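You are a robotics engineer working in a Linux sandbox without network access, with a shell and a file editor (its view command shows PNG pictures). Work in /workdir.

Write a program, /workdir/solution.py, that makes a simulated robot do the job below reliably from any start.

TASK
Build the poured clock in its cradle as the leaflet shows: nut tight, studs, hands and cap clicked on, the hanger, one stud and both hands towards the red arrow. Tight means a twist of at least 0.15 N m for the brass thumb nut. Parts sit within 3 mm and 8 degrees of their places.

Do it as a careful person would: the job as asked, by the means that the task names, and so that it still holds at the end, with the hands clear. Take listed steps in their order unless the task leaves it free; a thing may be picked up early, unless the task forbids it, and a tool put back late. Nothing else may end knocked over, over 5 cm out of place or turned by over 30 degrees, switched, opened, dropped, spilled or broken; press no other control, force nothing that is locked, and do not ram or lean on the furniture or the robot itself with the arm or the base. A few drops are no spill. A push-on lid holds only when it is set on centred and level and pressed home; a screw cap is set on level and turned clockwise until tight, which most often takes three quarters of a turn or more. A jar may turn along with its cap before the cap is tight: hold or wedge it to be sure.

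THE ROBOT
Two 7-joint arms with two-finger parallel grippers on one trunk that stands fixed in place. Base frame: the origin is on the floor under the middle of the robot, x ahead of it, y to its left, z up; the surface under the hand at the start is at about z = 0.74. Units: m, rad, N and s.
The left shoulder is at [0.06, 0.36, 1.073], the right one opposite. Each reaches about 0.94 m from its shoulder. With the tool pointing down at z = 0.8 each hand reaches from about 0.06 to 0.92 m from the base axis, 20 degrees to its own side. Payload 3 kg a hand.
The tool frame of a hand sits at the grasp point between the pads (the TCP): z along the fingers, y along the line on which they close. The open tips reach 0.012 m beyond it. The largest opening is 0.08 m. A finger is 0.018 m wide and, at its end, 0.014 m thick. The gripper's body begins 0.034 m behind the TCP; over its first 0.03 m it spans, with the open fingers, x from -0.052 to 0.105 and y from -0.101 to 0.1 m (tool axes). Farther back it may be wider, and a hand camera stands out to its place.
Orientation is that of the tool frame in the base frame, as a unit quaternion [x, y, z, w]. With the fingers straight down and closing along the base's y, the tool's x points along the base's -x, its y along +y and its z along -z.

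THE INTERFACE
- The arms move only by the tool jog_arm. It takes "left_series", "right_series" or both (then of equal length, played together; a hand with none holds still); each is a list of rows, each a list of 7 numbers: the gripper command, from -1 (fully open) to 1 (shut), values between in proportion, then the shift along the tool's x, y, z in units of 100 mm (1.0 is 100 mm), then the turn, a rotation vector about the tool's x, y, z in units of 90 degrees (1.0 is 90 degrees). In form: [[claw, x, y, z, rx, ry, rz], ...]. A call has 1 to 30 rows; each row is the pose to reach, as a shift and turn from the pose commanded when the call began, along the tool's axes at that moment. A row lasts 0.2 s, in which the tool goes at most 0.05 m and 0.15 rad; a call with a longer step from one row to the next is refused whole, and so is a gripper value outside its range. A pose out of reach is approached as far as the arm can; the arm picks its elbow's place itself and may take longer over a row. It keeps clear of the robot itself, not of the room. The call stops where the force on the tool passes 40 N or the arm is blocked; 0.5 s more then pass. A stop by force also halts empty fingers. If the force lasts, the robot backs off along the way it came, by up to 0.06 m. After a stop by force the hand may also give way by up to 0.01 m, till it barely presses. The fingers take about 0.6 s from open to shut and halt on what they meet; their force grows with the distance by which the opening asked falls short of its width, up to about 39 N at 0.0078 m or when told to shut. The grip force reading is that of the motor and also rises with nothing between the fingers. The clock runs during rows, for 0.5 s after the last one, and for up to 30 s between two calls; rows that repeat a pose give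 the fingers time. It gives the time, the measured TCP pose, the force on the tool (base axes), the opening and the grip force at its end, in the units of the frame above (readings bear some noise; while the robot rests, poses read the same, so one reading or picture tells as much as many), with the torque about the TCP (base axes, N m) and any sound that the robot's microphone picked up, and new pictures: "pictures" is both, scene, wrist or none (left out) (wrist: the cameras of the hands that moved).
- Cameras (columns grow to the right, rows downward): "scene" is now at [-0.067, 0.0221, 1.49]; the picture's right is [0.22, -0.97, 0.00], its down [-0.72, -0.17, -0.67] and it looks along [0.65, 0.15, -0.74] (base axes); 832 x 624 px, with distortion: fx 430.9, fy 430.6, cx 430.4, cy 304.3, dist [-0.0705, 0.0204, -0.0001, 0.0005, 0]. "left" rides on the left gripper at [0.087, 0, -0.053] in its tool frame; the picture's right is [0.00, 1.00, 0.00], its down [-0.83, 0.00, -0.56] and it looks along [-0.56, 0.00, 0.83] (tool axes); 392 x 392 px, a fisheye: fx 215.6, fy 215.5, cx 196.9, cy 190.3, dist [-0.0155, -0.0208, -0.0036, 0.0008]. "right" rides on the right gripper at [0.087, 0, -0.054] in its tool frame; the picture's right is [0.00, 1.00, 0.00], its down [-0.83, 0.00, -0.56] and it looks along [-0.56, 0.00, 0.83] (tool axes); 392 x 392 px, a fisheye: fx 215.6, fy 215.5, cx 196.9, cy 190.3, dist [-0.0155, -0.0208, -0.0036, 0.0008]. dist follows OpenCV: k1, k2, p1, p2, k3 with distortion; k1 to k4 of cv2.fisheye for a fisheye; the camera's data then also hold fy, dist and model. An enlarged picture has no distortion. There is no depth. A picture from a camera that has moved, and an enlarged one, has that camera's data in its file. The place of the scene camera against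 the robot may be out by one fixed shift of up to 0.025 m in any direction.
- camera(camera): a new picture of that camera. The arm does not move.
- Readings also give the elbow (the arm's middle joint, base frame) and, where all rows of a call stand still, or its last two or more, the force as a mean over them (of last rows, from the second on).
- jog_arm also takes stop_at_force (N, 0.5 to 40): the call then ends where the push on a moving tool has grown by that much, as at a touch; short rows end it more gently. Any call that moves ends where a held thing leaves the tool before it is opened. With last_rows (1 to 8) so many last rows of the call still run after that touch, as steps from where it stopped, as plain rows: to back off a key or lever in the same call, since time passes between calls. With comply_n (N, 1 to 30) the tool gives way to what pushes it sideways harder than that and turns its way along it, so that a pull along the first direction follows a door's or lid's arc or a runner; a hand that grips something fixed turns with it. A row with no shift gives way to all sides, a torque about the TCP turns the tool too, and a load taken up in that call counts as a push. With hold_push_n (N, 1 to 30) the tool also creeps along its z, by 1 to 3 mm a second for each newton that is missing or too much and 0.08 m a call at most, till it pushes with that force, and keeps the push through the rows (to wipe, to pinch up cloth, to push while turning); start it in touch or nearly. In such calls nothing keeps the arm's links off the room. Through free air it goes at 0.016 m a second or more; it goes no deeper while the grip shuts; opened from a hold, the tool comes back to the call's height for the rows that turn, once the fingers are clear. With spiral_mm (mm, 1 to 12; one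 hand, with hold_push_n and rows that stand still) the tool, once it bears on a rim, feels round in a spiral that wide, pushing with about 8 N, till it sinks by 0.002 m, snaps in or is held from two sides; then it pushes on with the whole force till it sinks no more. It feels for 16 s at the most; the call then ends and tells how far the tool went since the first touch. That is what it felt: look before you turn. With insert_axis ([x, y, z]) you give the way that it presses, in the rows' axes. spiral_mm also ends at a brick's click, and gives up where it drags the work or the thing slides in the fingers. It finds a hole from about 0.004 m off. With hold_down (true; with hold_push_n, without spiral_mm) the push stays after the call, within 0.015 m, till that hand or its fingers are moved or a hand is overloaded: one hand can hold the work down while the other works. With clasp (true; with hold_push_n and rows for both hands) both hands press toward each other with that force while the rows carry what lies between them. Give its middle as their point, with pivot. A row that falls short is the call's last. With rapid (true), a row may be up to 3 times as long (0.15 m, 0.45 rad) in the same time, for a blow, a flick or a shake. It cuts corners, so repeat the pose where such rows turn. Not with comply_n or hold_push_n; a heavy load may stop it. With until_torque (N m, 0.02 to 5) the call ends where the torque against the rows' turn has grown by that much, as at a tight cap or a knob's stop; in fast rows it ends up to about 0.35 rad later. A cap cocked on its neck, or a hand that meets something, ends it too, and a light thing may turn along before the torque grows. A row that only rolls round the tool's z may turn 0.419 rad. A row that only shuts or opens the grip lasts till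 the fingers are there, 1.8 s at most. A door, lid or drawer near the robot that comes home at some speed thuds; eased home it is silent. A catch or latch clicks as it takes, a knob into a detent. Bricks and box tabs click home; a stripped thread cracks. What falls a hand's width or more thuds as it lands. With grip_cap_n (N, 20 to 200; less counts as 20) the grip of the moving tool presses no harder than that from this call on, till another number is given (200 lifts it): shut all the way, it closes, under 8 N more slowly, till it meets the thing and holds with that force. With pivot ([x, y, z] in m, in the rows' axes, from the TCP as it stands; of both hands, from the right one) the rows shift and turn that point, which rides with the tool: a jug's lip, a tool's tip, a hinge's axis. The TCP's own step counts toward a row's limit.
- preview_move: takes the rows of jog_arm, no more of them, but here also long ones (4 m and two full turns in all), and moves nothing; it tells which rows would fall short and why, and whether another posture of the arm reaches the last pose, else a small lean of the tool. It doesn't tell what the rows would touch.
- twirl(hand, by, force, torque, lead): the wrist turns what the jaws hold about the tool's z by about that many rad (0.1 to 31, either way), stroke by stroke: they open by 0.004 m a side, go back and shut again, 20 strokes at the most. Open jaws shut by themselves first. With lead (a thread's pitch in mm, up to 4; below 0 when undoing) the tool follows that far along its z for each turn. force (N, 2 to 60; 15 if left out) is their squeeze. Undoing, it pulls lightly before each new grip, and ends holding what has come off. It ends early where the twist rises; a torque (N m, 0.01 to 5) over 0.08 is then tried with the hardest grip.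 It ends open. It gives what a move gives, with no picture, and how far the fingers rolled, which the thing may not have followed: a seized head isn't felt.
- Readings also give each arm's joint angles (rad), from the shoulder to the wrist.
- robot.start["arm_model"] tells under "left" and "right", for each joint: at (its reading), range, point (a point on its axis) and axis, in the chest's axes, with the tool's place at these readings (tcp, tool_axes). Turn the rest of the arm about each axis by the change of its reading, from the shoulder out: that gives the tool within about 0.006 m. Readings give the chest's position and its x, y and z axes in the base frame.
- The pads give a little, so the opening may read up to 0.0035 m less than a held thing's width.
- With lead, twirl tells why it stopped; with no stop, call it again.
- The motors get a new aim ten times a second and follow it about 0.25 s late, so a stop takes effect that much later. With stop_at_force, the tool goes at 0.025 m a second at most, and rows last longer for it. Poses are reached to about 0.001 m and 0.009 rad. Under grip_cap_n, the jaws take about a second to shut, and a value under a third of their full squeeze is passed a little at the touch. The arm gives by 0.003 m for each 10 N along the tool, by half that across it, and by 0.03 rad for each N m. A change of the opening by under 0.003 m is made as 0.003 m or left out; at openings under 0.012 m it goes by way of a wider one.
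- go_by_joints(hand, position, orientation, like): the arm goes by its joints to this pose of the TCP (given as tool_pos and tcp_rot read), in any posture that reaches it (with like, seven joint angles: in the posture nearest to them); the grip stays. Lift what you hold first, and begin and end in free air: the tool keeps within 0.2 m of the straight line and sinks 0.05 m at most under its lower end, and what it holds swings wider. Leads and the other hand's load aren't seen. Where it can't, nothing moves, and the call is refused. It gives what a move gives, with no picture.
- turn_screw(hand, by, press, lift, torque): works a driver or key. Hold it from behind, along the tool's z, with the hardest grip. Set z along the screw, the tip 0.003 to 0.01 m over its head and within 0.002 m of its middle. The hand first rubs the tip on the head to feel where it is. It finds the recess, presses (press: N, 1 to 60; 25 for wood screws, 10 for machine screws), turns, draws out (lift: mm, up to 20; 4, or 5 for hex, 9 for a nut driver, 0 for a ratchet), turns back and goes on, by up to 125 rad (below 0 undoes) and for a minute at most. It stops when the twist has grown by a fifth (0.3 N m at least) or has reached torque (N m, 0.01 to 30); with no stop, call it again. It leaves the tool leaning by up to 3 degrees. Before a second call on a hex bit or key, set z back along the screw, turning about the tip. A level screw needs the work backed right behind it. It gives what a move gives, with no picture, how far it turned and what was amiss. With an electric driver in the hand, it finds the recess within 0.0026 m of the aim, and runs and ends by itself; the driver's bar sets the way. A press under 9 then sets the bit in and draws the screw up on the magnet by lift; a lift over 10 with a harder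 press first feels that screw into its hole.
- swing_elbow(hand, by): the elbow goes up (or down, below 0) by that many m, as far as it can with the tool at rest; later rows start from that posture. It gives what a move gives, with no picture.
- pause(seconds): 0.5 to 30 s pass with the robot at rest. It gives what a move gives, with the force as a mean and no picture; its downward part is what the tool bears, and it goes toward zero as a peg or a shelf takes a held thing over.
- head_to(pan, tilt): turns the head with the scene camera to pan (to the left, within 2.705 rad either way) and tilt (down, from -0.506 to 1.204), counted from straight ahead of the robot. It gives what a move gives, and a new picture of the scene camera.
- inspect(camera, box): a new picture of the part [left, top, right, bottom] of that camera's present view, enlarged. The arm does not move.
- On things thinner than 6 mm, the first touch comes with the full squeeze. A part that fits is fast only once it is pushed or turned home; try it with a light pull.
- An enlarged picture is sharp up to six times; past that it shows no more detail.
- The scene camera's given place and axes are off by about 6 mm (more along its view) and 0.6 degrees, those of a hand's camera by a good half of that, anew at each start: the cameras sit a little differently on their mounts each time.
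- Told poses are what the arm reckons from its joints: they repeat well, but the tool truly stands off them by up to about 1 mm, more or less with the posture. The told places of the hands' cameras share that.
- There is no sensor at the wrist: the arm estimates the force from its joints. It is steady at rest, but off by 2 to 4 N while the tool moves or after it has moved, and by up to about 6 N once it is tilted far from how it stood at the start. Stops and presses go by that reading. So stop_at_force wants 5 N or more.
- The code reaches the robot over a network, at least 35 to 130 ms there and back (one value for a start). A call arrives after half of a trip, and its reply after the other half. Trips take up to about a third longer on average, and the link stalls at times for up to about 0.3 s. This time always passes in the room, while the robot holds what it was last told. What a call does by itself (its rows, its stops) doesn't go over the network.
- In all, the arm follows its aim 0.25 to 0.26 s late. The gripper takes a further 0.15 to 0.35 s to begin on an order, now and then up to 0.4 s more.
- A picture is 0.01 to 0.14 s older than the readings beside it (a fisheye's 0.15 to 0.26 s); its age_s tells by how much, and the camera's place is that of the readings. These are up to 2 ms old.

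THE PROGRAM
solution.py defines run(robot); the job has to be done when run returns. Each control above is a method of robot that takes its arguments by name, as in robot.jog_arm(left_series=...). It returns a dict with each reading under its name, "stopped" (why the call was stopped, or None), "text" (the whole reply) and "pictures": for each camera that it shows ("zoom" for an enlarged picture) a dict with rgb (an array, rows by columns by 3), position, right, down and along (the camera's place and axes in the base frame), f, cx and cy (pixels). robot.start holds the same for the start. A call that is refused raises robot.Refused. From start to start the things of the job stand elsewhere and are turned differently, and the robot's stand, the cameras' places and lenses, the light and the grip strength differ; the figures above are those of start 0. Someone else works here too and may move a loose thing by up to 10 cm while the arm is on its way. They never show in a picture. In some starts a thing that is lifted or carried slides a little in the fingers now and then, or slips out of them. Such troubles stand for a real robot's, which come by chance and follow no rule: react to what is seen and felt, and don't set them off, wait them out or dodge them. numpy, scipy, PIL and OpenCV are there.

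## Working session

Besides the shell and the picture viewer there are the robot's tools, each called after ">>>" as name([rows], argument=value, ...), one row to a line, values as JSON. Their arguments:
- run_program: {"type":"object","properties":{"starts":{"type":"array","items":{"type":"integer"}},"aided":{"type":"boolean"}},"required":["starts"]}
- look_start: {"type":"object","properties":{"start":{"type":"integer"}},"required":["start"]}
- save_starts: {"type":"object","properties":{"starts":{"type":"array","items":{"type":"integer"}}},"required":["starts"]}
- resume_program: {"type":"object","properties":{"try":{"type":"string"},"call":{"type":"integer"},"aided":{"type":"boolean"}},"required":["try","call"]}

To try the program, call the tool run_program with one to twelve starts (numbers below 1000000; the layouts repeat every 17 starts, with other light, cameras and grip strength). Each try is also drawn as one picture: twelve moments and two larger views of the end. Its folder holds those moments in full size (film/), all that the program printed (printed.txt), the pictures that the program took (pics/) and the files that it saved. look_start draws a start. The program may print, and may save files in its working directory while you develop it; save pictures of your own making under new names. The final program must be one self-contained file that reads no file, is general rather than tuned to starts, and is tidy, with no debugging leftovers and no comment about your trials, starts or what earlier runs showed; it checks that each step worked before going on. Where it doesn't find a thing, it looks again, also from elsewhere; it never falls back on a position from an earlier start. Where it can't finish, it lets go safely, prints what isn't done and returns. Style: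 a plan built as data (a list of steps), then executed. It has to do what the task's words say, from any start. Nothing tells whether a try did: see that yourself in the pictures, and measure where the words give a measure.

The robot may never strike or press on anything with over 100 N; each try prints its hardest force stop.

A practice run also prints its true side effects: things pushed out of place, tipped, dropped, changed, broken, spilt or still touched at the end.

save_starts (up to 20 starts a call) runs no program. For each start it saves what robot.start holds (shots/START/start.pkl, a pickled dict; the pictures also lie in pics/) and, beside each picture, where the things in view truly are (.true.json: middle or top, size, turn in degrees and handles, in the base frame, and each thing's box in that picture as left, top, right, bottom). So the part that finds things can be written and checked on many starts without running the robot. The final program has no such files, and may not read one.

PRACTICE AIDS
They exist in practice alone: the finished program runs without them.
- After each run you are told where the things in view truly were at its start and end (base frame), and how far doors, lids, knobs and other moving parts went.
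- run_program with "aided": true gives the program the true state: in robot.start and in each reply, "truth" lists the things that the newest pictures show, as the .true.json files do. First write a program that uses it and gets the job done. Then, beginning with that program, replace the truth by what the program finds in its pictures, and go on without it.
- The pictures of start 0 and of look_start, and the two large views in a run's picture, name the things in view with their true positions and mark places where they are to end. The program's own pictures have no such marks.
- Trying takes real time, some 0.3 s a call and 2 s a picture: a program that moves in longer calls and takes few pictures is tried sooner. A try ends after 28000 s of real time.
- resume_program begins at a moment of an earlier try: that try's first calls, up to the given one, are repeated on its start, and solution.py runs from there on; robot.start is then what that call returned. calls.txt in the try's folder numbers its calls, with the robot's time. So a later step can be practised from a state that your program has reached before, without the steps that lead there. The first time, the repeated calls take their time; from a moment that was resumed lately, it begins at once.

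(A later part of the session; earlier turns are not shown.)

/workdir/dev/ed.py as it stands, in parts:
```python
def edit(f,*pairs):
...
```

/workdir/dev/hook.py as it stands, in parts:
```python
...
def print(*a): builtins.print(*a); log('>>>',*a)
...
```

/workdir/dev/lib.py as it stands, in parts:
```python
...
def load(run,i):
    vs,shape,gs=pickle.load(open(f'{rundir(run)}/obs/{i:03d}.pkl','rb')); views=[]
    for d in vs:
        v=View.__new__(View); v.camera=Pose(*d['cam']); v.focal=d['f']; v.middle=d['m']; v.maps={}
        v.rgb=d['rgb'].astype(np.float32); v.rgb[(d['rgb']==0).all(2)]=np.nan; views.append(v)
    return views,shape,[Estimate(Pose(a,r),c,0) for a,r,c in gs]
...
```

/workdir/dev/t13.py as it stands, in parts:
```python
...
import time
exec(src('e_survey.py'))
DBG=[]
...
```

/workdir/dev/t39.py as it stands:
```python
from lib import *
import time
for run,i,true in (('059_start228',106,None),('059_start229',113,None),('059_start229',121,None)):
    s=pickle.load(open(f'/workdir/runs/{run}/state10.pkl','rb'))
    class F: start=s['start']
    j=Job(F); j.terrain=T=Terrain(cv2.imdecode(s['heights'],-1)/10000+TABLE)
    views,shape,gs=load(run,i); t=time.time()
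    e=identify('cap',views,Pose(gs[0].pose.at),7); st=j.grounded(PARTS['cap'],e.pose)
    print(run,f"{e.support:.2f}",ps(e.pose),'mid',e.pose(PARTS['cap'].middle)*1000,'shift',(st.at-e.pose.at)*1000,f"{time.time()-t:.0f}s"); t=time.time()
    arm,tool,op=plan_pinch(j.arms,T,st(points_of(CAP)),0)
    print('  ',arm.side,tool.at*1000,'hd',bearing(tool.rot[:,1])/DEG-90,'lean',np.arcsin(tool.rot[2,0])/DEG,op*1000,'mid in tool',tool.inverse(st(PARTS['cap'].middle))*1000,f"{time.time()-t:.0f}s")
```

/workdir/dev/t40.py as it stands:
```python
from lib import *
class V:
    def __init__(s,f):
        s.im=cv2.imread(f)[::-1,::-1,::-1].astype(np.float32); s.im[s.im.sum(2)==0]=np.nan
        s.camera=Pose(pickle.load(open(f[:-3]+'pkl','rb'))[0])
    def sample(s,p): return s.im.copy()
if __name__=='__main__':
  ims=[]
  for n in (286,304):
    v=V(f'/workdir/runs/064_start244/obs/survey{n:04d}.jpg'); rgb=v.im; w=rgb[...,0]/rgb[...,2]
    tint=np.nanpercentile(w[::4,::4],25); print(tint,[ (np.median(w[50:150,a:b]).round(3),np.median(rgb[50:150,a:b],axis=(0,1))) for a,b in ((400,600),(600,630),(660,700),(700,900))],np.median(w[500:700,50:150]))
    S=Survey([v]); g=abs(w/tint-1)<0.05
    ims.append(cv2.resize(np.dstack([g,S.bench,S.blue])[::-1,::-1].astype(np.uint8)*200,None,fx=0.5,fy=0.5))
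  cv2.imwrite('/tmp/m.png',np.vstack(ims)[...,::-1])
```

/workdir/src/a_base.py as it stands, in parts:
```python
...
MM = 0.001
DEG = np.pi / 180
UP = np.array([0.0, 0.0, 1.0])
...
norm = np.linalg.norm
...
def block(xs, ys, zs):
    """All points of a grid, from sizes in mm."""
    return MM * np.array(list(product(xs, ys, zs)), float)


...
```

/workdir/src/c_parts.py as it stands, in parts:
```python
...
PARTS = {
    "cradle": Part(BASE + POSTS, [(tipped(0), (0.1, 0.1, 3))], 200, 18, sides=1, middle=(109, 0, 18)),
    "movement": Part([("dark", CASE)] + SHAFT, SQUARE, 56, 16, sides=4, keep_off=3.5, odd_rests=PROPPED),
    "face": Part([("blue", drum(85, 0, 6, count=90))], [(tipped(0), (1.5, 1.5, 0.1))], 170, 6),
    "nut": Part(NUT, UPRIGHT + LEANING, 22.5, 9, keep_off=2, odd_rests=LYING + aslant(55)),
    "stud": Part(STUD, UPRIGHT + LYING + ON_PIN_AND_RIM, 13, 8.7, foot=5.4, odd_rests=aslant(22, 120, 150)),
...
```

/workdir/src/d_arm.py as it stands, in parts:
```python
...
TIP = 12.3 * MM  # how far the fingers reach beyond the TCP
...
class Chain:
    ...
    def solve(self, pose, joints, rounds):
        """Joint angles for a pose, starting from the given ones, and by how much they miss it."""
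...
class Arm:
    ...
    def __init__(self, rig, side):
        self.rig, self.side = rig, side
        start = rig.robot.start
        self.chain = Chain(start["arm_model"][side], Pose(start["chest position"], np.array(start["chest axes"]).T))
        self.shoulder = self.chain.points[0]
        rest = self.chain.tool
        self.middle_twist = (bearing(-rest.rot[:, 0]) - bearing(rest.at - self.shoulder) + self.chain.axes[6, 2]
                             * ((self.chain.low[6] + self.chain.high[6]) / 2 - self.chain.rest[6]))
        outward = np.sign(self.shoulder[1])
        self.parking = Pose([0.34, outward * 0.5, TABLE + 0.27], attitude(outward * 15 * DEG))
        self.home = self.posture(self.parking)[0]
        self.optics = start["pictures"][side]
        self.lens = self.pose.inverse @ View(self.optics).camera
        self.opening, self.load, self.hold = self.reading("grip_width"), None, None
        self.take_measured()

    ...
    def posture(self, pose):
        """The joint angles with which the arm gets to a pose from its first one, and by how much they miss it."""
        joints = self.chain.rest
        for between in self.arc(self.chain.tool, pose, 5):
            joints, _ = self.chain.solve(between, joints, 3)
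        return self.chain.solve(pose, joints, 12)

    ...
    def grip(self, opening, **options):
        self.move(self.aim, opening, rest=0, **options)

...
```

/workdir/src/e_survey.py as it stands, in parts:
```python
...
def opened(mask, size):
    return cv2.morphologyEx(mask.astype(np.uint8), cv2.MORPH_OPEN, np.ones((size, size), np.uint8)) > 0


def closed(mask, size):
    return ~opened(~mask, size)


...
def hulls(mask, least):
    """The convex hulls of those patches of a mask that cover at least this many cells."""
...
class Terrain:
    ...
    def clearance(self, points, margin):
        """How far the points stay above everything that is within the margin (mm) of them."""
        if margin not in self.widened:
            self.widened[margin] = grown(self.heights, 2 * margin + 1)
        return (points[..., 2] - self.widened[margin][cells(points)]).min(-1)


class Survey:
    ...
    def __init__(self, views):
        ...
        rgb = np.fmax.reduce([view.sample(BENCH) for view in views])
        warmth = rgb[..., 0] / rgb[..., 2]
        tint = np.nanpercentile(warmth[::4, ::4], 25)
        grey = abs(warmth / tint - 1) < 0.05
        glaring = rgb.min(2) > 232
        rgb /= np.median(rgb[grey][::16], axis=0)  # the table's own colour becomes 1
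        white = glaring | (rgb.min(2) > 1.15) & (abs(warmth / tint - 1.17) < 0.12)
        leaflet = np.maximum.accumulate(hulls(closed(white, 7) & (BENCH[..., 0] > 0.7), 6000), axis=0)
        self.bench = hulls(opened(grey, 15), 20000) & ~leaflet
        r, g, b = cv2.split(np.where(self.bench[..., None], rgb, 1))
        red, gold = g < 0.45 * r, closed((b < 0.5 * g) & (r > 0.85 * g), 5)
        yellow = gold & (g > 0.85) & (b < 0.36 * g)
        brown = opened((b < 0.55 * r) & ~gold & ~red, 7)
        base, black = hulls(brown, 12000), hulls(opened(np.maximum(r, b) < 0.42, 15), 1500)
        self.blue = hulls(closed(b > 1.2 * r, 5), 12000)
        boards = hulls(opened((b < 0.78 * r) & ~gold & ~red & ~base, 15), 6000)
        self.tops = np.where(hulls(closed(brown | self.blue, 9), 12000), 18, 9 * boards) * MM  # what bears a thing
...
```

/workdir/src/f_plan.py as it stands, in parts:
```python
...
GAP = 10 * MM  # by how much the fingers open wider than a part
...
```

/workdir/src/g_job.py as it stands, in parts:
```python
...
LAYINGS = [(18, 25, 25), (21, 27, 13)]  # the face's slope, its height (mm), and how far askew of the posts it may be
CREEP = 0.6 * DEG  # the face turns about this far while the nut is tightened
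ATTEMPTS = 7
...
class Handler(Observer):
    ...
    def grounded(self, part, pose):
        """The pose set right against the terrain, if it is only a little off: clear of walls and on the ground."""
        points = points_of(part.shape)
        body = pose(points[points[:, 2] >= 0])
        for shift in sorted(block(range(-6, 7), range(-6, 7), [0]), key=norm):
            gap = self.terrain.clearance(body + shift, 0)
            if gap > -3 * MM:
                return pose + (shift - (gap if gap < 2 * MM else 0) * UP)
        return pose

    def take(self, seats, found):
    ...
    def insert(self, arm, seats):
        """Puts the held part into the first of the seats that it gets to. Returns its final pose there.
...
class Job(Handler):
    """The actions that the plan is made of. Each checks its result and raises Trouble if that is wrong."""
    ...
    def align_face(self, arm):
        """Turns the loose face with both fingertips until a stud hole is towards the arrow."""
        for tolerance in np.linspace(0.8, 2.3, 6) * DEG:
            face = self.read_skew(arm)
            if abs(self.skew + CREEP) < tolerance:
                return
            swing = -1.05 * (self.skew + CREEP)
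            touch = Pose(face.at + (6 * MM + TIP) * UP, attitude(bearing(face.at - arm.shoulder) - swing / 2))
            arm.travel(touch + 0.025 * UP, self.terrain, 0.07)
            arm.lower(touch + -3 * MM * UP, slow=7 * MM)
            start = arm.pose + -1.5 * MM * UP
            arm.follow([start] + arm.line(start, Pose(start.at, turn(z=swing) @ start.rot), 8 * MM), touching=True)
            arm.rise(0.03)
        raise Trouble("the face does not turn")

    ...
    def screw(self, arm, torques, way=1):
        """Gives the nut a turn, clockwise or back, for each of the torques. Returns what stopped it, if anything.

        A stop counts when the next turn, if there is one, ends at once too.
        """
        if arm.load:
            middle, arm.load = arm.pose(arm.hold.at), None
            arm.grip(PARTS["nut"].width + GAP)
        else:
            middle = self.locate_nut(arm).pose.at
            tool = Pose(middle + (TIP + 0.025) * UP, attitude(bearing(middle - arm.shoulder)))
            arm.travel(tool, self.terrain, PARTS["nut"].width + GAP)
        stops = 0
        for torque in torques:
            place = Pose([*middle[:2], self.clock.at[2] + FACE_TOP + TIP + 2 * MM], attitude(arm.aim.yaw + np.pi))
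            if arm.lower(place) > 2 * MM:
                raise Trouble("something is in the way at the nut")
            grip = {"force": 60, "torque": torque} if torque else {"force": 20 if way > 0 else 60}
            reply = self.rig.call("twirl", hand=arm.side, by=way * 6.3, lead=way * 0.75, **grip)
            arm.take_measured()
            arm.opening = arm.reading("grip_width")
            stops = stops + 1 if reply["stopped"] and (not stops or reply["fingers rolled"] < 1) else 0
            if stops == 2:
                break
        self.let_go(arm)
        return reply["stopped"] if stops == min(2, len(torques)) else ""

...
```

View /tmp/m.png

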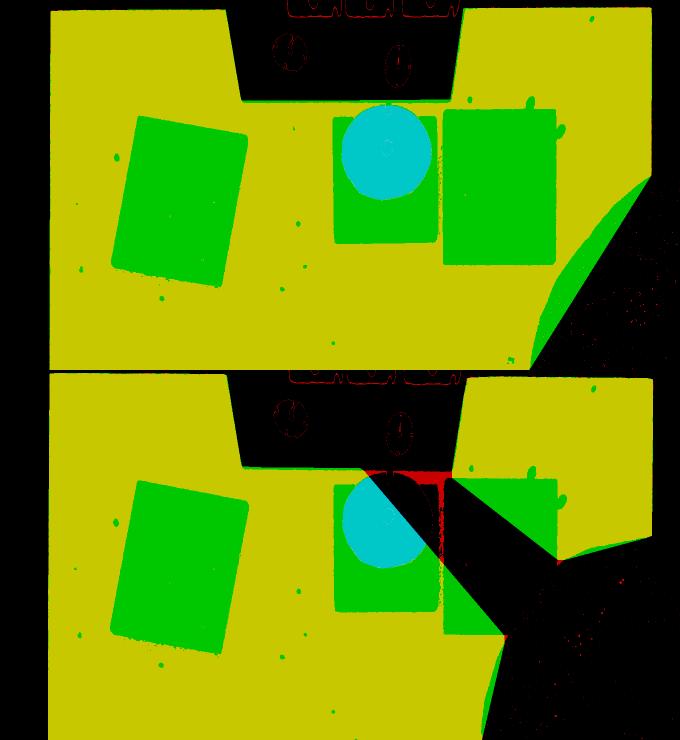

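```bash
cd /workdir; python3 - <<'E'
import sys; sys.path.insert(0,'dev')
from ed import edit
edit('e_survey.py',("self.bench = hulls(opened(grey, 15), 20000) & ~leaflet","self.bench = hulls(closed(hulls(opened(grey, 15), 20000), 101), 0) & ~leaflet"))
edit('d_arm.py',("""        self.home = self.posture(self.parking)[0]
""","""        self.home = self.posture(self.parking)[0]
        for _ in range(8):  # with the first joint near zero, the elbow is out of the head's view
            self.home = self.chain.solve(self.parking, np.r_[0, self.home[1:]], 10)[0]
"""))
edit('g_job.py',
("""        for shift in sorted(block(range(-6, 7), range(-6, 7), [0]), key=norm):
            gap = self.terrain.clearance(body + shift, 0)
            if gap > -3 * MM:
                return pose + (shift - (gap if gap < 2 * MM else 0) * UP)
        return pose
""","""        shifts = block(range(-6, 7), range(-6, 7), [0])
        gaps = self.terrain.clearance(body + shifts[:, None], 0)
        shift, gap = min(zip(shifts, gaps), key=lambda choice: norm(choice[0]) - 2 * min(0, choice[1]))
        return pose + (shift - (gap if gap < 2 * MM else 0) * UP) if gap > -3 * MM else pose
"""),
("""            arm.grip(PARTS["nut"].width + GAP)
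""","""            arm.grip(PARTS["nut"].width + GAP, touching=True)
"""),
("FACE_TOP + TIP + 2 * MM]","FACE_TOP + TIP + 3.3 * MM]"),
("abs(self.skew + CREEP)","abs(self.skew - CREEP)"),("(self.skew + CREEP)","(self.skew - CREEP)"),
("CREEP = 0.6 * DEG  # the face turns about this far while the nut is tightened","CREEP = 0.6 * DEG  # the face turns about this far clockwise while the nut is tightened and the studs are pressed"))
E
cd dev; python3 - <<'E'
from lib import *
for st in (244,243,240,236):
    s=pickle.load(open(f'/workdir/runs/064_start{st}/state3.pkl','rb'))
    class F: start=s['start']
    j=Job(F)
    for a in j.arms: print(st,a.side,a.home,a.chain.low,a.chain.high)
E
python3 t39.py; python3 t40.py 2>/dev/null; rm -rf __pycache__; awk 'length>120' ../src/*.py
```

```text
244 left [ 0.02 -0.77 -0.51  2.85 -0.4   1.03  0.12] [-2.86 -1.73 -2.86  0.1  -2.86 -0.58 -3.65] [2.86 1.73 2.86 3.04 2.86 3.12 2.08]
244 right [-0.02 -0.76 -0.46  2.86 -0.37  1.02  0.09] [-2.86 -1.73 -2.86  0.1  -2.86 -0.58 -3.65] [2.86 1.73 2.86 3.04 2.86 3.12 2.08]
243 left [ 0.01 -0.76 -0.49  2.85 -0.39  1.02  0.11] [-2.86 -1.73 -2.86  0.1  -2.86 -0.58 -3.65] [2.86 1.73 2.86 3.04 2.86 3.12 2.08]
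243 right [ 0.   -0.76 -0.49  2.85 -0.39  1.02  0.11] [-2.86 -1.73 -2.86  0.1  -2.86 -0.58 -3.65] [2.86 1.73 2.86 3.04 2.86 3.12 2.08]
240 left [ 0.01 -0.76 -0.49  2.85 -0.39  1.02  0.11] [-2.86 -1.73 -2.86  0.1  -2.86 -0.58 -3.65] [2.86 1.73 2.86 3.04 2.86 3.12 2.08]
240 right [ 0.   -0.76 -0.49  2.85 -0.39  1.02  0.11] [-2.86 -1.73 -2.86  0.1  -2.86 -0.58 -3.65] [2.86 1.73 2.86 3.04 2.86 3.12 2.08]
236 left [ 0.01 -0.77 -0.5   2.85 -0.4   1.03  0.11] [-2.86 -1.73 -2.86  0.1  -2.86 -0.58 -3.65] [2.86 1.73 2.86 3.04 2.86 3.12 2.08]
236 right [ 0.   -0.76 -0.49  2.85 -0.39  1.02  0.11] [-2.86 -1.73 -2.86  0.1  -2.86 -0.58 -3.65] [2.86 1.73 2.86 3.04 2.86 3.12 2.08]
059_start228 0.76 [580.2 -11.8 745.7] yaw 22.4 tilt 89.9 mid [583.37  -8.84 745.71] shift [-1.   -2.    0.76] 0s
   left [579.65 -17.94 754.38] hd -109.99999999999999 lean 9.999999999999998 23.14435944942727 mid in tool [6.11 0.12 9.11] 1s
059_start229 0.83 [727.2 -15.5 751.2] yaw -161.7 tilt 122.3 mid [729.05 -12.29 748.87] shift [ 0.   -1.   -1.42] 1s
   right [727.33 -22.64 755.34] hd 80.0 lean -20.0 22.65226947513065 mid in tool [-6.24 -0.08 10.66] 1s
059_start229 0.84 [727.2 -15.8 751.7] yaw -159.6 tilt 125.3 mid [729.02 -12.71 749.16] shift [ 0.   -1.   -1.74] 0s
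   right [727.63 -21.13 754.38] hd 80.0 lean -10.0 22.650396413076304 mid in tool [-6.23 -0.08  8.16] 1s
0.9457364 [(np.float32(0.946), array([138., 142., 146.], dtype=float32)), (np.float32(0.947), array([142., 147., 150.], dtype=float32)), (np.float32(0.948), array([164., 169., 173.], dtype=float32)), (np.float32(0.948), array([156., 161., 165.], dtype=float32))] 0.944
0.94409937 [(np.float32(0.938), array([116., 120., 124.], dtype=float32)), (np.float32(0.938), array([120., 124., 128.], dtype=float32)), (np.float32(0.949), array([164., 169., 173.], dtype=float32)), (np.float32(0.948), array([156., 161., 165.], dtype=float32))] 0.9357798
```

```bash
cd /workdir; dev/mk 10 7
```

```text
(no output)
```

>>> run_program(starts=[244,240,246,247,248,249,250,251,252,253,254,255], aided=true)

```text
start 244: the program ran to its end; ended at 1088 s after 489 calls; force stops 0; side effects: none; picture: runs/065_start244/film.png
truly, at the start (base frame, m): clock cradle middle [0.686, -0.07, 0.763], turned 90.0 degrees; black clock movement middle [0.539, 0.274, 0.773], turned 166.0 degrees; poured clock face middle [0.7, 0.333, 0.782], turned -100.0 degrees; brass thumb nut middle [0.395, -0.247, 0.744], turned -66.0 degrees; brass hour stud middle [0.842, -0.361, 0.746], turned 92.0 degrees; brass hour stud middle [0.738, -0.201, 0.756], turned -161.0 degrees; brass hour stud middle [0.752, -0.285, 0.756], turned 69.0 degrees; brass hour stud middle [0.785, -0.42, 0.747], turned -42.0 degrees; short yellow hand middle [0.64, -0.235, 0.759], turned -90.0 degrees; long white hand middle [0.649, -0.295, 0.759], turned -90.0 degrees; red centre cap middle [0.724, -0.281, 0.753], turned -14.0 degrees
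truly, at the end (base frame, m): clock cradle middle [0.686, -0.07, 0.763], turned 90.0 degrees; black clock movement middle [0.692, -0.07, 0.794], turned 90.0 degrees; poured clock face middle [0.7, -0.07, 0.789], turned -91.0 degrees; brass thumb nut middle [0.701, -0.07, 0.796], turned -69.0 degrees; brass hour stud middle [0.629, -0.069, 0.794], turned -172.0 degrees; brass hour stud middle [0.771, -0.072, 0.794], turned 168.0 degrees; brass hour stud middle [0.702, 0.001, 0.794], turned 100.0 degrees; brass hour stud middle [0.699, -0.141, 0.794], turned -119.0 degrees; short yellow hand middle [0.683, -0.07, 0.805], turned 90.0 degrees; long white hand middle [0.674, -0.071, 0.811], turned 92.0 degrees; red centre cap middle [0.701, -0.07, 0.818], turned 15.0 degrees; clock face board middle [0.651, 0.343, 0.759], turned -100.0 degrees
The clock is built.

start 240: the program ran to its end; ended at 1119 s after 488 calls; force stops 0; side effects: none; picture: runs/065_start240/film.png
truly, at the start (base frame, m): clock cradle middle [0.724, 0.07, 0.763], turned -105.0 degrees; black clock movement middle [0.605, 0.279, 0.773], turned 65.0 degrees; poured clock face middle [0.76, 0.345, 0.782], turned -85.0 degrees; brass thumb nut middle [0.632, -0.375, 0.75], turned -14.0 degrees; brass hour stud middle [0.741, -0.201, 0.756], turned 4.0 degrees; brass hour stud middle [0.803, -0.28, 0.756], turned -124.0 degrees; brass hour stud middle [0.815, -0.148, 0.756], turned -149.0 degrees; short yellow hand middle [0.675, -0.188, 0.759], turned -86.0 degrees; long white hand middle [0.689, -0.248, 0.759], turned -86.0 degrees; red centre cap middle [0.806, -0.34, 0.753], turned -164.0 degrees; clock hand board middle [0.718, -0.25, 0.749], turned -86.0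 degrees; clock face board middle [0.71, 0.341, 0.759], turned -85.0 degrees; clock leaflet middle [0.993, 0.05, 0.873], turned -90.0 degrees
truly, at the end (base frame, m): clock cradle middle [0.724, 0.071, 0.763], turned -105.0 degrees; black clock movement middle [0.717, 0.072, 0.794], turned -105.0 degrees; poured clock face middle [0.709, 0.074, 0.789], turned -105.0 degrees; brass thumb nut middle [0.709, 0.074, 0.796], turned -89.0 degrees; brass hour stud middle [0.778, 0.056, 0.794], turned 17.0 degrees; brass hour stud middle [0.691, 0.006, 0.794], turned -121.0 degrees; brass hour stud middle [0.727, 0.143, 0.794], turned -74.0 degrees; brass hour stud middle [0.64, 0.092, 0.794], turned -15.0 degrees; short yellow hand middle [0.726, 0.069, 0.805], turned -105.0 degrees; long white hand middle [0.735, 0.066, 0.811], turned -107.0 degrees; red centre cap middle [0.709, 0.074, 0.818], turned -135.0 degrees
The clock is built.

start 246: the program ran to its end; ended at 1288 s after 556 calls; force stops 0; side effects: none; picture: runs/065_start246/film.png
truly, at the start (base frame, m): clock cradle middle [0.756, 0.108, 0.763], turned -14.0 degrees; black clock movement middle [0.503, 0.332, 0.768], turned 131.0 degrees; poured clock face middle [0.745, 0.414, 0.782], turned -96.0 degrees; brass thumb nut middle [0.592, -0.137, 0.753], turned -121.0 degrees; short yellow hand middle [0.681, -0.125, 0.759], turned -89.0 degrees; long white hand middle [0.691, -0.184, 0.759], turned -89.0 degrees; clock hand board middle [0.72, -0.189, 0.749], turned -89.0 degrees; clock face board middle [0.695, 0.419, 0.759], turned -96.0 degrees
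truly, at the end (base frame, m): clock cradle middle [0.756, 0.107, 0.763], turned -14.0 degrees; black clock movement middle [0.753, 0.101, 0.794], turned -14.0 degrees; poured clock face middle [0.751, 0.092, 0.789], turned -105.0 degrees; brass thumb nut middle [0.751, 0.092, 0.796], turned -107.0 degrees; brass hour stud middle [0.82, 0.073, 0.794], turned 0.0 degrees; brass hour stud middle [0.733, 0.024, 0.794], turned -108.0 degrees; brass hour stud middle [0.77, 0.161, 0.794], turned -102.0 degrees; brass hour stud middle [0.683, 0.111, 0.794], turned -160.0 degrees; short yellow hand middle [0.755, 0.11, 0.805], turned -14.0 degrees; long white hand middle [0.757, 0.119, 0.811], turned -14.0 degrees; red centre cap middle [0.751, 0.092, 0.818], turned 166.0 degrees
second stud clicked in: the stud has slipped out of the fingers
The clock is built.

start 247: the program ran to its end; ended at 1001 s after 458 calls; force stops 0; side effects: none; picture: runs/065_start247/film.png
truly, at the start (base frame, m): clock cradle middle [0.697, -0.054, 0.763], turned 77.0 degrees; black clock movement middle [0.53, 0.182, 0.773], turned 7.0 degrees; poured clock face middle [0.728, 0.262, 0.782], turned -89.0 degrees; brass thumb nut middle [0.527, -0.252, 0.753], turned -3.0 degrees; brass hour stud middle [0.692, -0.357, 0.756], turned -123.0 degrees; brass hour stud middle [0.738, -0.37, 0.756], turned 172.0 degrees; brass hour stud middle [0.754, -0.221, 0.746], turned -38.0 degrees; brass hour stud middle [0.684, -0.323, 0.756], turned 32.0 degrees; short yellow hand middle [0.627, -0.297, 0.759], turned -93.0 degrees; long white hand middle [0.633, -0.357, 0.759], turned -93.0 degrees; red centre cap middle [0.745, -0.337, 0.753], turned -70.0 degrees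; clock face board middle [0.678, 0.261, 0.759], turned -89.0 degrees; clock hand board middle [0.661, -0.364, 0.749], turned -93.0 degrees
truly, at the end (base frame, m): clock cradle middle [0.698, -0.054, 0.763], turned 77.0 degrees; black clock movement middle [0.703, -0.056, 0.794], turned 77.0 degrees; poured clock face middle [0.711, -0.057, 0.789], turned -103.0 degrees; brass thumb nut middle [0.712, -0.058, 0.796], turned -6.0 degrees; brass hour stud middle [0.727, 0.012, 0.794], turned -91.0 degrees; brass hour stud middle [0.642, -0.041, 0.794], turned 162.0 degrees; brass hour stud middle [0.695, -0.126, 0.794], turned -102.0 degrees; brass hour stud middle [0.78, -0.073, 0.794], turned 93.0 degrees; short yellow hand middle [0.694, -0.053, 0.805], turned 77.0 degrees; long white hand middle [0.686, -0.051, 0.811], turned 76.0 degrees; red centre cap middle [0.712, -0.058, 0.818], turned -39.0 degrees; clock hand board middle [0.661, -0.364, 0.749], turned -93.0 degrees
The clock is built.

start 248: the program ran to its end; ended at 1190 s after 562 calls; force stops 0; side effects: none; picture: runs/065_start248/film.png
truly, at the start (base frame, m): clock cradle middle [0.638, 0.122, 0.763], turned -5.0 degrees; black clock movement middle [0.562, 0.411, 0.77], turned 97.0 degrees; poured clock face middle [0.781, 0.493, 0.782], turned -91.0 degrees; brass thumb nut middle [0.529, -0.141, 0.753], turned -79.0 degrees; brass hour stud middle [0.62, -0.19, 0.756], turned -174.0 degrees; brass hour stud middle [0.7, -0.062, 0.756], turned -64.0 degrees; brass hour stud middle [0.745, -0.128, 0.756], turned 147.0 degrees; brass hour stud middle [0.841, -0.243, 0.747], turned -142.0 degrees; short yellow hand middle [0.64, -0.085, 0.759], turned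 -90.0 degrees; long white hand middle [0.649, -0.145, 0.759], turned -90.0 degrees; red centre cap middle [0.712, -0.209, 0.753], turned -26.0 degrees; clock hand board middle [0.678, -0.15, 0.749], turned -90.0 degrees; clock face board middle [0.731, 0.494, 0.759], turned -91.0 degrees; clock leaflet middle [0.943, 0.15, 0.873], turned -90.0 degrees
truly, at the end (base frame, m): clock cradle middle [0.638, 0.122, 0.763], turned -5.0 degrees; black clock movement middle [0.637, 0.116, 0.794], turned -5.0 degrees; poured clock face middle [0.636, 0.107, 0.789], turned -95.0 degrees; brass thumb nut middle [0.636, 0.107, 0.796], turned -5.0 degrees; brass hour stud middle [0.707, 0.101, 0.794], turned -151.0 degrees; brass hour stud middle [0.642, 0.177, 0.794], turned -69.0 degrees; brass hour stud middle [0.63, 0.036, 0.794], turned 172.0 degrees; brass hour stud middle [0.565, 0.113, 0.794], turned -99.0 degrees; short yellow hand middle [0.637, 0.125, 0.805], turned -5.0 degrees; long white hand middle [0.639, 0.134, 0.811], turned -7.0 degrees; red centre cap middle [0.636, 0.107, 0.818], turned -3.0 degrees
nut tight, a stud hole to the arrow: the nut has slipped out of the fingers
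The clock is built.

start 249: the program ran to its end; ended at 1088 s after 472 calls; force stops 0; side effects: none; picture: runs/065_start249/film.png
truly, at the start (base frame, m): clock cradle middle [0.649, 0.102, 0.763], turned -85.0 degrees; black clock movement middle [0.545, 0.289, 0.773], turned -170.0 degrees; poured clock face middle [0.709, 0.389, 0.782], turned -84.0 degrees; brass thumb nut middle [0.524, -0.13, 0.749], turned 75.0 degrees; brass hour stud middle [0.71, -0.155, 0.756], turned 13.0 degrees; brass hour stud middle [0.822, -0.264, 0.756], turned -55.0 degrees; brass hour stud middle [0.679, -0.396, 0.746], turned -4.0 degrees; brass hour stud middle [0.705, -0.298, 0.756], turned -17.0 degrees; short yellow hand middle [0.64, -0.185, 0.759], turned -90.0 degrees; long white hand middle [0.649, -0.245, 0.759], turned -90.0 degrees; red centre cap middle [0.787, -0.351, 0.753], turned 172.0 degrees; clock hand board middle [0.678, -0.25, 0.749], turned -90.0 degrees; clock leaflet middle [0.942, 0.06, 0.873], turned -90.0 degrees; clock face board middle [0.659, 0.384, 0.759], turned -84.0 degrees
truly, at the end (base frame, m): clock cradle middle [0.649, 0.103, 0.763], turned -85.0 degrees; black clock movement middle [0.643, 0.102, 0.794], turned -84.0 degrees; poured clock face middle [0.634, 0.102, 0.789], turned -85.0 degrees; brass thumb nut middle [0.634, 0.101, 0.796], turned 100.0 degrees; brass hour stud middle [0.705, 0.108, 0.794], turned 31.0 degrees; brass hour stud middle [0.563, 0.096, 0.794], turned -18.0 degrees; brass hour stud middle [0.628, 0.172, 0.794], turned -129.0 degrees; brass hour stud middle [0.64, 0.031, 0.794], turned 18.0 degrees; short yellow hand middle [0.652, 0.103, 0.805], turned -83.0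 degrees; long white hand middle [0.661, 0.103, 0.811], turned -86.0 degrees; red centre cap middle [0.634, 0.101, 0.818], turned -157.0 degrees; clock face board middle [0.659, 0.384, 0.759], turned -84.0 degrees
fourth stud clicked in: the right arm fell short
cap clicked on: the cap is not where it was seen
The clock is built.

start 250: the program ran to its end; ended at 1068 s after 481 calls; force stops 0; side effects: none; picture: runs/065_start250/film.png
truly, at the start (base frame, m): clock cradle middle [0.728, 0.0, 0.763], turned -90.0 degrees; black clock movement middle [0.472, 0.232, 0.768], turned 122.0 degrees; poured clock face middle [0.727, 0.294, 0.782], turned -102.0 degrees; brass thumb nut middle [0.548, -0.191, 0.744], turned -34.0 degrees; brass hour stud middle [0.786, -0.294, 0.756], turned -70.0 degrees; brass hour stud middle [0.791, -0.182, 0.747], turned -144.0 degrees; short yellow hand middle [0.69, -0.235, 0.759], turned -90.0 degrees; long white hand middle [0.699, -0.295, 0.759], turned -90.0 degrees; clock face board middle [0.679, 0.304, 0.759], turned -102.0 degrees; clock hand board middle [0.728, -0.3, 0.749], turned -90.0 degrees
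truly, at the end (base frame, m): clock cradle middle [0.728, 0.0, 0.763], turned -90.0 degrees; black clock movement middle [0.722, 0.0, 0.794], turned -90.0 degrees; poured clock face middle [0.713, -0.001, 0.789], turned -89.0 degrees; brass thumb nut middle [0.713, 0.0, 0.796], turned -37.0 degrees; brass hour stud middle [0.713, -0.072, 0.794], turned -85.0 degrees; brass hour stud middle [0.712, 0.07, 0.794], turned -14.0 degrees; brass hour stud middle [0.642, -0.001, 0.794], turned -169.0 degrees; brass hour stud middle [0.784, 0.0, 0.794], turned 159.0 degrees; short yellow hand middle [0.731, -0.001, 0.805], turned -92.0 degrees; long white hand middle [0.74, 0.0, 0.811], turned -90.0 degrees; red centre cap middle [0.713, 0.0, 0.818], turned -48.0 degrees
cap clicked on: the right arm fell short
The clock is built.

start 251: the program ran to its end; ended at 1080 s after 472 calls; force stops 0; side effects: none; picture: runs/065_start251/film.png
truly, at the start (base frame, m): clock cradle middle [0.693, 0.08, 0.763], turned -154.0 degrees; black clock movement middle [0.523, 0.412, 0.773], turned 82.0 degrees; poured clock face middle [0.709, 0.368, 0.782], turned -97.0 degrees; brass thumb nut middle [0.514, -0.317, 0.744], turned -164.0 degrees; short yellow hand middle [0.64, -0.185, 0.759], turned -90.0 degrees; long white hand middle [0.649, -0.245, 0.759], turned -90.0 degrees; clock hand board middle [0.678, -0.25, 0.749], turned -90.0 degrees
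truly, at the end (base frame, m): clock cradle middle [0.695, 0.08, 0.763], turned -154.0 degrees; black clock movement middle [0.691, 0.086, 0.794], turned -154.0 degrees; poured clock face middle [0.687, 0.094, 0.789], turned -66.0 degrees; brass thumb nut middle [0.687, 0.094, 0.796], turned -144.0 degrees; brass hour stud middle [0.658, 0.159, 0.794], turned 64.0 degrees; brass hour stud middle [0.622, 0.065, 0.794], turned 52.0 degrees; brass hour stud middle [0.752, 0.123, 0.794], turned -91.0 degrees; brass hour stud middle [0.715, 0.029, 0.794], turned -109.0 degrees; short yellow hand middle [0.696, 0.078, 0.805], turned -153.0 degrees; long white hand middle [0.7, 0.07, 0.811], turned -152.0 degrees; red centre cap middle [0.687, 0.094, 0.818], turned 112.0 degrees; clock face board middle [0.66, 0.374, 0.759], turned -97.0 degrees
The clock is built.

start 252: the program ran to its end; ended at 1011 s after 476 calls; force stops 0; side effects: none; picture: runs/065_start252/film.png
truly, at the start (base frame, m): clock cradle middle [0.727, -0.038, 0.763], turned 79.0 degrees; black clock movement middle [0.56, 0.28, 0.773], turned 158.0 degrees; poured clock face middle [0.734, 0.273, 0.782], turned -78.0 degrees; brass thumb nut middle [0.448, -0.242, 0.744], turned -168.0 degrees; brass hour stud middle [0.788, -0.258, 0.756], turned -174.0 degrees; brass hour stud middle [0.687, -0.333, 0.756], turned -61.0 degrees; brass hour stud middle [0.819, -0.318, 0.756], turned 61.0 degrees; short yellow hand middle [0.69, -0.235, 0.759], turned -90.0 degrees; long white hand middle [0.699, -0.295, 0.759], turned -90.0 degrees; red centre cap middle [0.854, -0.407, 0.753], turned 22.0 degrees; clock face board middle [0.685, 0.263, 0.759], turned -78.0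 degrees; clock hand board middle [0.728, -0.3, 0.749], turned -90.0 degrees
truly, at the end (base frame, m): clock cradle middle [0.728, -0.038, 0.763], turned 79.0 degrees; black clock movement middle [0.733, -0.04, 0.794], turned 79.0 degrees; poured clock face middle [0.741, -0.042, 0.789], turned -101.0 degrees; brass thumb nut middle [0.741, -0.042, 0.796], turned 179.0 degrees; brass hour stud middle [0.755, 0.028, 0.794], turned -154.0 degrees; brass hour stud middle [0.811, -0.056, 0.794], turned 4.0 degrees; brass hour stud middle [0.672, -0.028, 0.794], turned 142.0 degrees; brass hour stud middle [0.728, -0.112, 0.794], turned 82.0 degrees; short yellow hand middle [0.724, -0.04, 0.805], turned 83.0 degrees; long white hand middle [0.715, -0.037, 0.811], turned 81.0 degrees; red centre cap middle [0.741, -0.042, 0.818], turned 87.0 degrees
The clock is built.

start 253: the program ran to its end; ended at 1039 s after 434 calls; force stops 0; side effects: none; picture: runs/065_start253/film.png
truly, at the start (base frame, m): clock cradle middle [0.741, -0.081, 0.763], turned 160.0 degrees; black clock movement middle [0.621, 0.129, 0.773], turned -173.0 degrees; poured clock face middle [0.766, 0.261, 0.782], turned -82.0 degrees; brass thumb nut middle [0.684, -0.314, 0.753], turned -167.0 degrees; brass hour stud middle [0.813, -0.485, 0.747], turned -30.0 degrees; brass hour stud middle [0.867, -0.398, 0.756], turned 32.0 degrees; brass hour stud middle [0.759, -0.397, 0.756], turned -141.0 degrees; brass hour stud middle [0.794, -0.426, 0.756], turned -117.0 degrees; short yellow hand middle [0.74, -0.285, 0.759], turned -90.0 degrees; long white hand middle [0.749, -0.345, 0.759], turned -90.0 degrees; red centre cap middle [0.805, -0.302,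 0.753], turned -47.0 degrees
truly, at the end (base frame, m): clock cradle middle [0.741, -0.081, 0.763], turned 160.0 degrees; black clock movement middle [0.743, -0.076, 0.794], turned 160.0 degrees; poured clock face middle [0.745, -0.067, 0.789], turned -109.0 degrees; brass thumb nut middle [0.746, -0.067, 0.796], turned -162.0 degrees; brass hour stud middle [0.464, 0.003, 0.746], turned -45.0 degrees; brass hour stud middle [0.867, -0.398, 0.756], turned 32.0 degrees; brass hour stud middle [0.812, -0.09, 0.794], turned -112.0 degrees; brass hour stud middle [0.768, 0.0, 0.794], turned -89.0 degrees; short yellow hand middle [0.74, -0.285, 0.759], turned -90.0 degrees; long white hand middle [0.749, -0.345, 0.759], turned -90.0 degrees; red centre cap middle [0.805, -0.302, 0.753], turned -47.0 degrees
nut tight, a stud hole to the arrow: the nut is not where it was seen
nut tight, a stud hole to the arrow: the right arm fell short
nut tight, a stud hole to the arrow: the nut is not where it was seen
first stud clicked in: the stud is not where it was seen
first stud clicked in: the right arm fell short
first stud clicked in: the stud is not where it was seen
second stud clicked in: the stud is not where it was seen
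second stud clicked in: the right arm fell short
second stud clicked in: the stud is not where it was seen
third stud clicked in: the stud is not where it was seen
third stud clicked in: the stud is not where it was seen
third stud clicked in: the right arm fell short
third stud clicked in: the stud is not where it was seen
third stud clicked in: the stud is not where it was seen
third stud clicked in: the left arm fell short
third stud clicked in: the stud is not where it was seen
Not done: third stud clicked in; fourth stud clicked in; yellow hand clicked on, to the arrow; white hand clicked on, to the arrow; cap clicked on

start 254: the program ran to its end; ended at 1407 s after 620 calls; force stops 0; side effects: none; picture: runs/065_start254/film.png
truly, at the start (base frame, m): clock cradle middle [0.639, 0.116, 0.763], turned 103.0 degrees; black clock movement middle [0.529, 0.363, 0.773], turned 109.0 degrees; poured clock face middle [0.698, 0.428, 0.782], turned -94.0 degrees; brass thumb nut middle [0.546, -0.061, 0.753], turned -43.0 degrees; brass hour stud middle [0.647, -0.171, 0.756], turned -105.0 degrees; brass hour stud middle [0.682, -0.248, 0.756], turned -118.0 degrees; brass hour stud middle [0.694, -0.038, 0.756], turned 65.0 degrees; brass hour stud middle [0.723, -0.246, 0.756], turned 151.0 degrees; short yellow hand middle [0.623, -0.08, 0.759], turned -87.0 degrees; long white hand middle [0.635, -0.14, 0.759], turned -87.0 degrees; red centre cap middle [0.75, -0.149, 0.753], turned -75.0 degrees; clock face board middle [0.648, 0.431, 0.759], turned -94.0 degrees; clock hand board middle [0.664, -0.143, 0.749], turned -87.0 degrees
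truly, at the end (base frame, m): clock cradle middle [0.64, 0.116, 0.763], turned 103.0 degrees; black clock movement middle [0.645, 0.116, 0.794], turned 103.0 degrees; poured clock face middle [0.653, 0.118, 0.789], turned -77.0 degrees; brass thumb nut middle [0.654, 0.118, 0.796], turned -34.0 degrees; brass hour stud middle [0.722, 0.133, 0.794], turned -60.0 degrees; brass hour stud middle [0.637, 0.187, 0.794], turned 108.0 degrees; brass hour stud middle [0.669, 0.048, 0.794], turned 64.0 degrees; brass hour stud middle [0.584, 0.102, 0.794], turned 138.0 degrees; short yellow hand middle [0.636, 0.114, 0.805], turned 104.0 degrees; long white hand middle [0.628, 0.111, 0.811], turned 105.0 degrees; red centre cap middle [0.654, 0.118, 0.818], turned -32.0 degrees; clock face board middle [0.648, 0.431, 0.759], turned -94.0 degrees
third stud clicked in: the stud and its place are not seen where they were
third stud clicked in: the stud and its place are not seen where they were
third stud clicked in: the stud is not where it was seen
The clock is built.

start 255: the program ran to its end; ended at 1198 s after 526 calls; force stops 0; side effects: none; picture: runs/065_start255/film.png
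truly, at the start (base frame, m): clock cradle middle [0.697, 0.156, 0.763], turned 82.0 degrees; black clock movement middle [0.519, 0.472, 0.773], turned 141.0 degrees; poured clock face middle [0.715, 0.483, 0.782], turned -91.0 degrees; brass thumb nut middle [0.518, -0.181, 0.749], turned -162.0 degrees; brass hour stud middle [0.682, -0.274, 0.747], turned 53.0 degrees; brass hour stud middle [0.643, -0.219, 0.756], turned 173.0 degrees; brass hour stud middle [0.749, -0.214, 0.756], turned 124.0 degrees; brass hour stud middle [0.65, -0.114, 0.756], turned -118.0 degrees; short yellow hand middle [0.64, -0.085, 0.759], turned -90.0 degrees; long white hand middle [0.649, -0.145, 0.759], turned -90.0 degrees; red centre cap middle [0.696, -0.203, 0.753], turned -131.0 degrees; clock hand board middle [0.678, -0.15, 0.749], turned -90.0 degrees; clock face board middle [0.665, 0.484, 0.759], turned -91.0 degrees
truly, at the end (base frame, m): clock cradle middle [0.697, 0.156, 0.763], turned 82.0 degrees; black clock movement middle [0.703, 0.155, 0.794], turned 82.0 degrees; poured clock face middle [0.711, 0.154, 0.789], turned -98.0 degrees; brass thumb nut middle [0.712, 0.154, 0.796], turned 160.0 degrees; brass hour stud middle [0.702, 0.084, 0.794], turned -2.0 degrees; brass hour stud middle [0.721, 0.225, 0.794], turned -143.0 degrees; brass hour stud middle [0.641, 0.164, 0.794], turned 147.0 degrees; brass hour stud middle [0.782, 0.145, 0.794], turned -64.0 degrees; short yellow hand middle [0.694, 0.157, 0.805], turned 83.0 degrees; long white hand middle [0.685, 0.156, 0.811], turned 85.0 degrees; red centre cap middle [0.712, 0.154, 0.818], turned -109.0 degrees; clock face board middle [0.665, 0.484, 0.759], turned -91.0 degrees
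second stud clicked in: the stud is not where it was seen
The clock is built.
```

```bash
cd /workdir; sed -n '/=== step 3 /,/=== step 4 /p' runs/065_start253/log.txt | cut -c1-200 | sed 's/  */ /g' | head -50
```

```text
=== step 3 at call 101 real 209s: nut tight, a stud hole to the arrow
102 204s travel<park r [ 389.4 -491.4 999.4] hd -11 ln 0 rl -0 F[ 1. -1. -1.] w80.0 J[-0.1 -0.5 -0.3 2.8 -0.2 0.9 -0. ] e1.39
103 206s travel<park r [ 340.9 -500.4 1010.8] hd -15 ln 0 rl 0 F[ 2. -2. -1.] w80.0 J[-0.2 -0.7 -0.3 2.9 -0.2 1. -0. ] e1.36
 survey cra:[724 -62] mov:[303 35] fac:[753 -71] nut:[680 -317],[305 -340],[304 -300] stu:[863 -402],[789 -429],[804 -488],[754 -400],[307 -293],[735 -70],[310 282] yel:[715 -288] whi:[721 -349] cap
106 212s travel<examine r [ 369. -315.4 840.3] hd 13 ln 0 rl -0 F[ 2. -2. 0.] w80.0 J[ 0.3 -0.1 -0.1 3. -0.1 0.3 -0. ] e1.40
108 217s travel<examine r [ 297.3 -271. 810.8] hd 14 ln 0 rl 0 F[ 1. -1. -0.] w80.0 J[-0.8 -0.6 1.6 3. 1.4 0.6 -0.8] e1.34
 obs24 fitted<identify s0.07 [ 325.7 -302.8 761.2] yaw 117.7 tilt 30.3 d[21.5 -2.4 3.2] || nut[684, -314, 753]y-77t0 yellow[740, -285, 759]y0t0
 obs26 fitted<identify s0.29 [ 328.7 -299.7 760.6] yaw 88.2 tilt 69.8 d[28.9 0.7 -1.9] || nut[684, -314, 753]y-77t0 yellow[740, -285, 759]y0t0
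>>> nut tight, a stud hole to the arrow: the nut is not where it was seen
110 220s let_go<recover r [ 297.3 -271. 810.7] hd 14 ln 0 rl 0 F[ 2. -1. -0.] w80.0 
111 221s rise<let_go r [ 298.3 -270.6 833.3] hd 14 ln 0 rl 0 F[ 1. -1. 0.] w80.0 
 !! right hand out of reach, approached as far as the arm can: row 4 (row 4: joint 4 at its end (1 is at the shoulder); short by 0.008 m and 0.0 rad)
>>> nut tight, a stud hole to the arrow: the right arm fell short
112 223s let_go<recover r [ 298.2 -270.6 833.2] hd 14 ln 0 rl 0 F[ 1. -1. 0.] w80.0 
113 224s rise<let_go r [ 299.8 -270.6 841.2] hd 14 ln 0 rl 0 F[ 0. 1. -1.] w80.0 
 !! right hand out of reach, approached as far as the arm can: row 2 (row 2: joint 4 at its end (1 is at the shoulder); short by 0.007 m and 0.0 rad)
114 230s travel<park r [ 339.5 -499.5 1009.5] hd -15 ln -0 rl -0 F[-1. -3. -2.] w80.0 J[-1.5 -1.2 1. 2.8 0.9 1.4 -1. ] e1.22
115 233s park<park r [ 339.7 -500.6 1009.6] hd -15 ln 0 rl 0 F[ 0. -2. 1.] w80.0 J[-0. -0.8 -0.5 2.9 -0.4 1. 0.1] e1.35
 survey cra:[724 -62] mov:[304 171],[303 24] fac:[753 -71] nut:[680 -317],[305 -340] stu:[789 -429],[754 -400],[804 -488],[862 -401],[735 -70],[308 -290] yel:[715 -288] whi:[721 -349] cap:[802 -305]
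118 240s travel<examine r [ 326.6 -403.9 840.2] hd -45 ln -0 rl -0 F[ 0. -2. 1.] w80.0 J[-1.2 -0.9 1.5 3. 1.4 0.9 -0.3] e1.26
120 243s travel<examine r [ 325.8 -317.9 811. ] hd -45 ln -0 rl -0 F[ 1. -3. -1.] w80.0 J[-1. -0.9 1.7 3. 1.6 0.9 -0. ] e1.26
 obs28 fitted<identify s0.12 [ 323.1 -342.3 754.7] yaw 1.0 tilt 28.4 d[17.9 -2.6 -3.3] || nut[684, -314, 753]y-77t0 yellow[740, -285, 759]y0t0
 obs30 fitted<identify s0.20 [ 316.1 -343.2 768.3] yaw -0.0 tilt 45.1 d[15.4 -3.5 5.8] || nut[684, -314, 753]y-77t0 yellow[740, -285, 759]y0t0
>>> nut tight, a stud hole to the arrow: the nut is not where it was seen
122 245s let_go<recover r [ 325.8 -317.9 811. ] hd -45 ln -0 rl -0 F[ 1. -3. -1.] w80.0 
123 247s rise<let_go r [ 326.2 -318.3 841.4] hd -45 ln -0 rl -0 F[ 0. -2. -1.] w80.0 
124 252s travel<park r [ 339.3 -500.8 1009.1] hd -15 ln -0 rl 0 F[ 1. -1. 0.] w80.0 J[-1.3 -1. 0.8 2.8 0.7 1.2 -0.8] e1.30
125 255s park<park r [ 339.8 -499.9 1009.8] hd -15 ln -0 rl 0 F[-0. -0. 1.] w80.0 J[-0. -0.8 -0.5 2.9 -0.4 1. 0.1] e1.35
 survey cra:[724 -62] mov:[304 170],[303 22] fac:[753 -71] nut:[679 -317],[305 -340],[305 -302] stu:[754 -401],[863 -402],[789 -429],[804 -488],[735 -70],[309 282] yel:[715 -288] whi:[721 -349] cap:
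128 261s travel<examine r [ 741. -345.1 828.8] hd 4 ln 0 rl -0 F[-1. -1. 1.] w80.0 J[ 0.3 0.7 -0.3 1.7 0.3 0.8 -0.2] e1.25
130 264s travel<examine r [ 677.8 -286.6 802.2] hd 4 ln 0 rl -0 F[ 1. -2. 1.] w80.0 J[ 0.4 0.6 -0.3 1.9 0.3 0.6 -0.1] e1.28
 obs32 fitted<identify s0.87 [ 683.3 -313.9 748.3] yaw -0.0 tilt 0.1 d[ 3.9 3.2 -0.7] || nut[684, -314, 753]y-77t0 yellow[740, -285, 759]y0t0
 route 0.0s right cost 0.92 mid [ 0. 0. 10.3] pick [ 683.4 -313.9 763.8] hd -0 ln 0 rl -0 place [744.9 -67.5 812.2] hd 24 ln 0 rl 0
132 265s travel<sight r [ 677.7 -286.9 809.5] hd 4 ln 0 rl -0 F[-1. -2. -1.] w80.0 J[ 0.4 0.6 -0.3 1.9 0.3 0.6 -0.1] e1.28
133 270s travel<sight r [ 683.4 -313.9 801.3] hd -80 ln 0 rl 0 F[ 0. -1. 0.] w42.0 J[ 0.6 0.7 -0.5 1.9 0.6 0.7 1.1] e1.26
 obs34 spot<sight s0.73 [ 683.7 -314.1 748.3] yaw -0.0 tilt 0.2 d[ 0.4 -0.2 -0.1] || nut[684, -314, 753]y-77t0 yellow[740, -285, 759]y0t0
135 274s travel<sight r [ 683.8 -313.9 789. ] hd 0 ln 0 rl -0 F[ 1. -1. 0.] w42.0 J[ 0.4 0.7 -0.3 1.9 0.3 0.6 -0.1] e1.27
 obs35 spot<sight s0.82 [ 683.5 -313.9 748.2] yaw -0.0 tilt 0.1 d[-0.2 0.2 -0.1] || nut[684, -314, 753]y-77t0 yellow[740, -285, 759]y0t0
137 275s grip<close_on r [ 683.9 -313.9 789.1] hd 0 ln 0 rl -0 F[ 1. -1. 0.] w32.0 
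138 276s lower<close_on r [ 683.8 -313.6 770.9] hd -0 ln -0 rl -0 F[ 1. -1. 1.] w32.0 
139 278s lower<close_on r [ 683.4 -313.4 762.9] hd -0 ln -0 rl -0 F[ 0. -2. 1.] w32.0 
140 279s grip<close_on r [ 683.5 -313.3 763.3] hd -0 ln -0 rl -0 F[ 0. -1. 2.] w21.4 
141 280s rise<pick r [ 682.9 -313.8 793. ] hd 0 ln -0 rl -0 F[ 0. -1. -0.] w21.4 
142 284s travel<sight r [745.1 -67.8 851.3] hd -56 ln 0 rl 0 F[ 0. -1. 0.] w21.4 J[ 0.7 0.9 -0.4 1.3 0.4 1. 1.2] e1.20
 obs36 see_load<spot s0.81 [ 0.1 0.2 15. ] yaw 180.0 tilt 179.3 d[ 0.1 0.2 -0.1]
 obs37 spot<sight s0.81 [745.1 -67.3 791.9] yaw -110.6 tilt 0.0 d[ 0.1 0.1 -0.3] || face[746, -68, 789]y-13t0 movement[743, -76, 794]y-110t0
144 288s travel<sight r [745.1 -67.6 838.9] hd 24 ln 0 rl 0 F[-0. -1. -0.] w21.4 J[ 0.6 0.9 -0.2 1.3 0.2 1. -0.1] e1.20
 obs38 see_load<spot s0.84 [ 0.2 0.2 15.1] yaw 180.0 tilt 179.7 d[0.1 0. 0. ]
 obs39 spot<sight s0.66 [745.3 -67.8 791.1] yaw -110.6 tilt 0.0 d[ 0.2 -0.5 -0.8] || face[746, -68, 789]y-13t0 movement[743, -76, 794]y-110t0
146 290s insert<seat_part r [746. -67.7 834.6] hd 24 ln 0 rl 0 F[-0. -1. 0.] w21.4 
```

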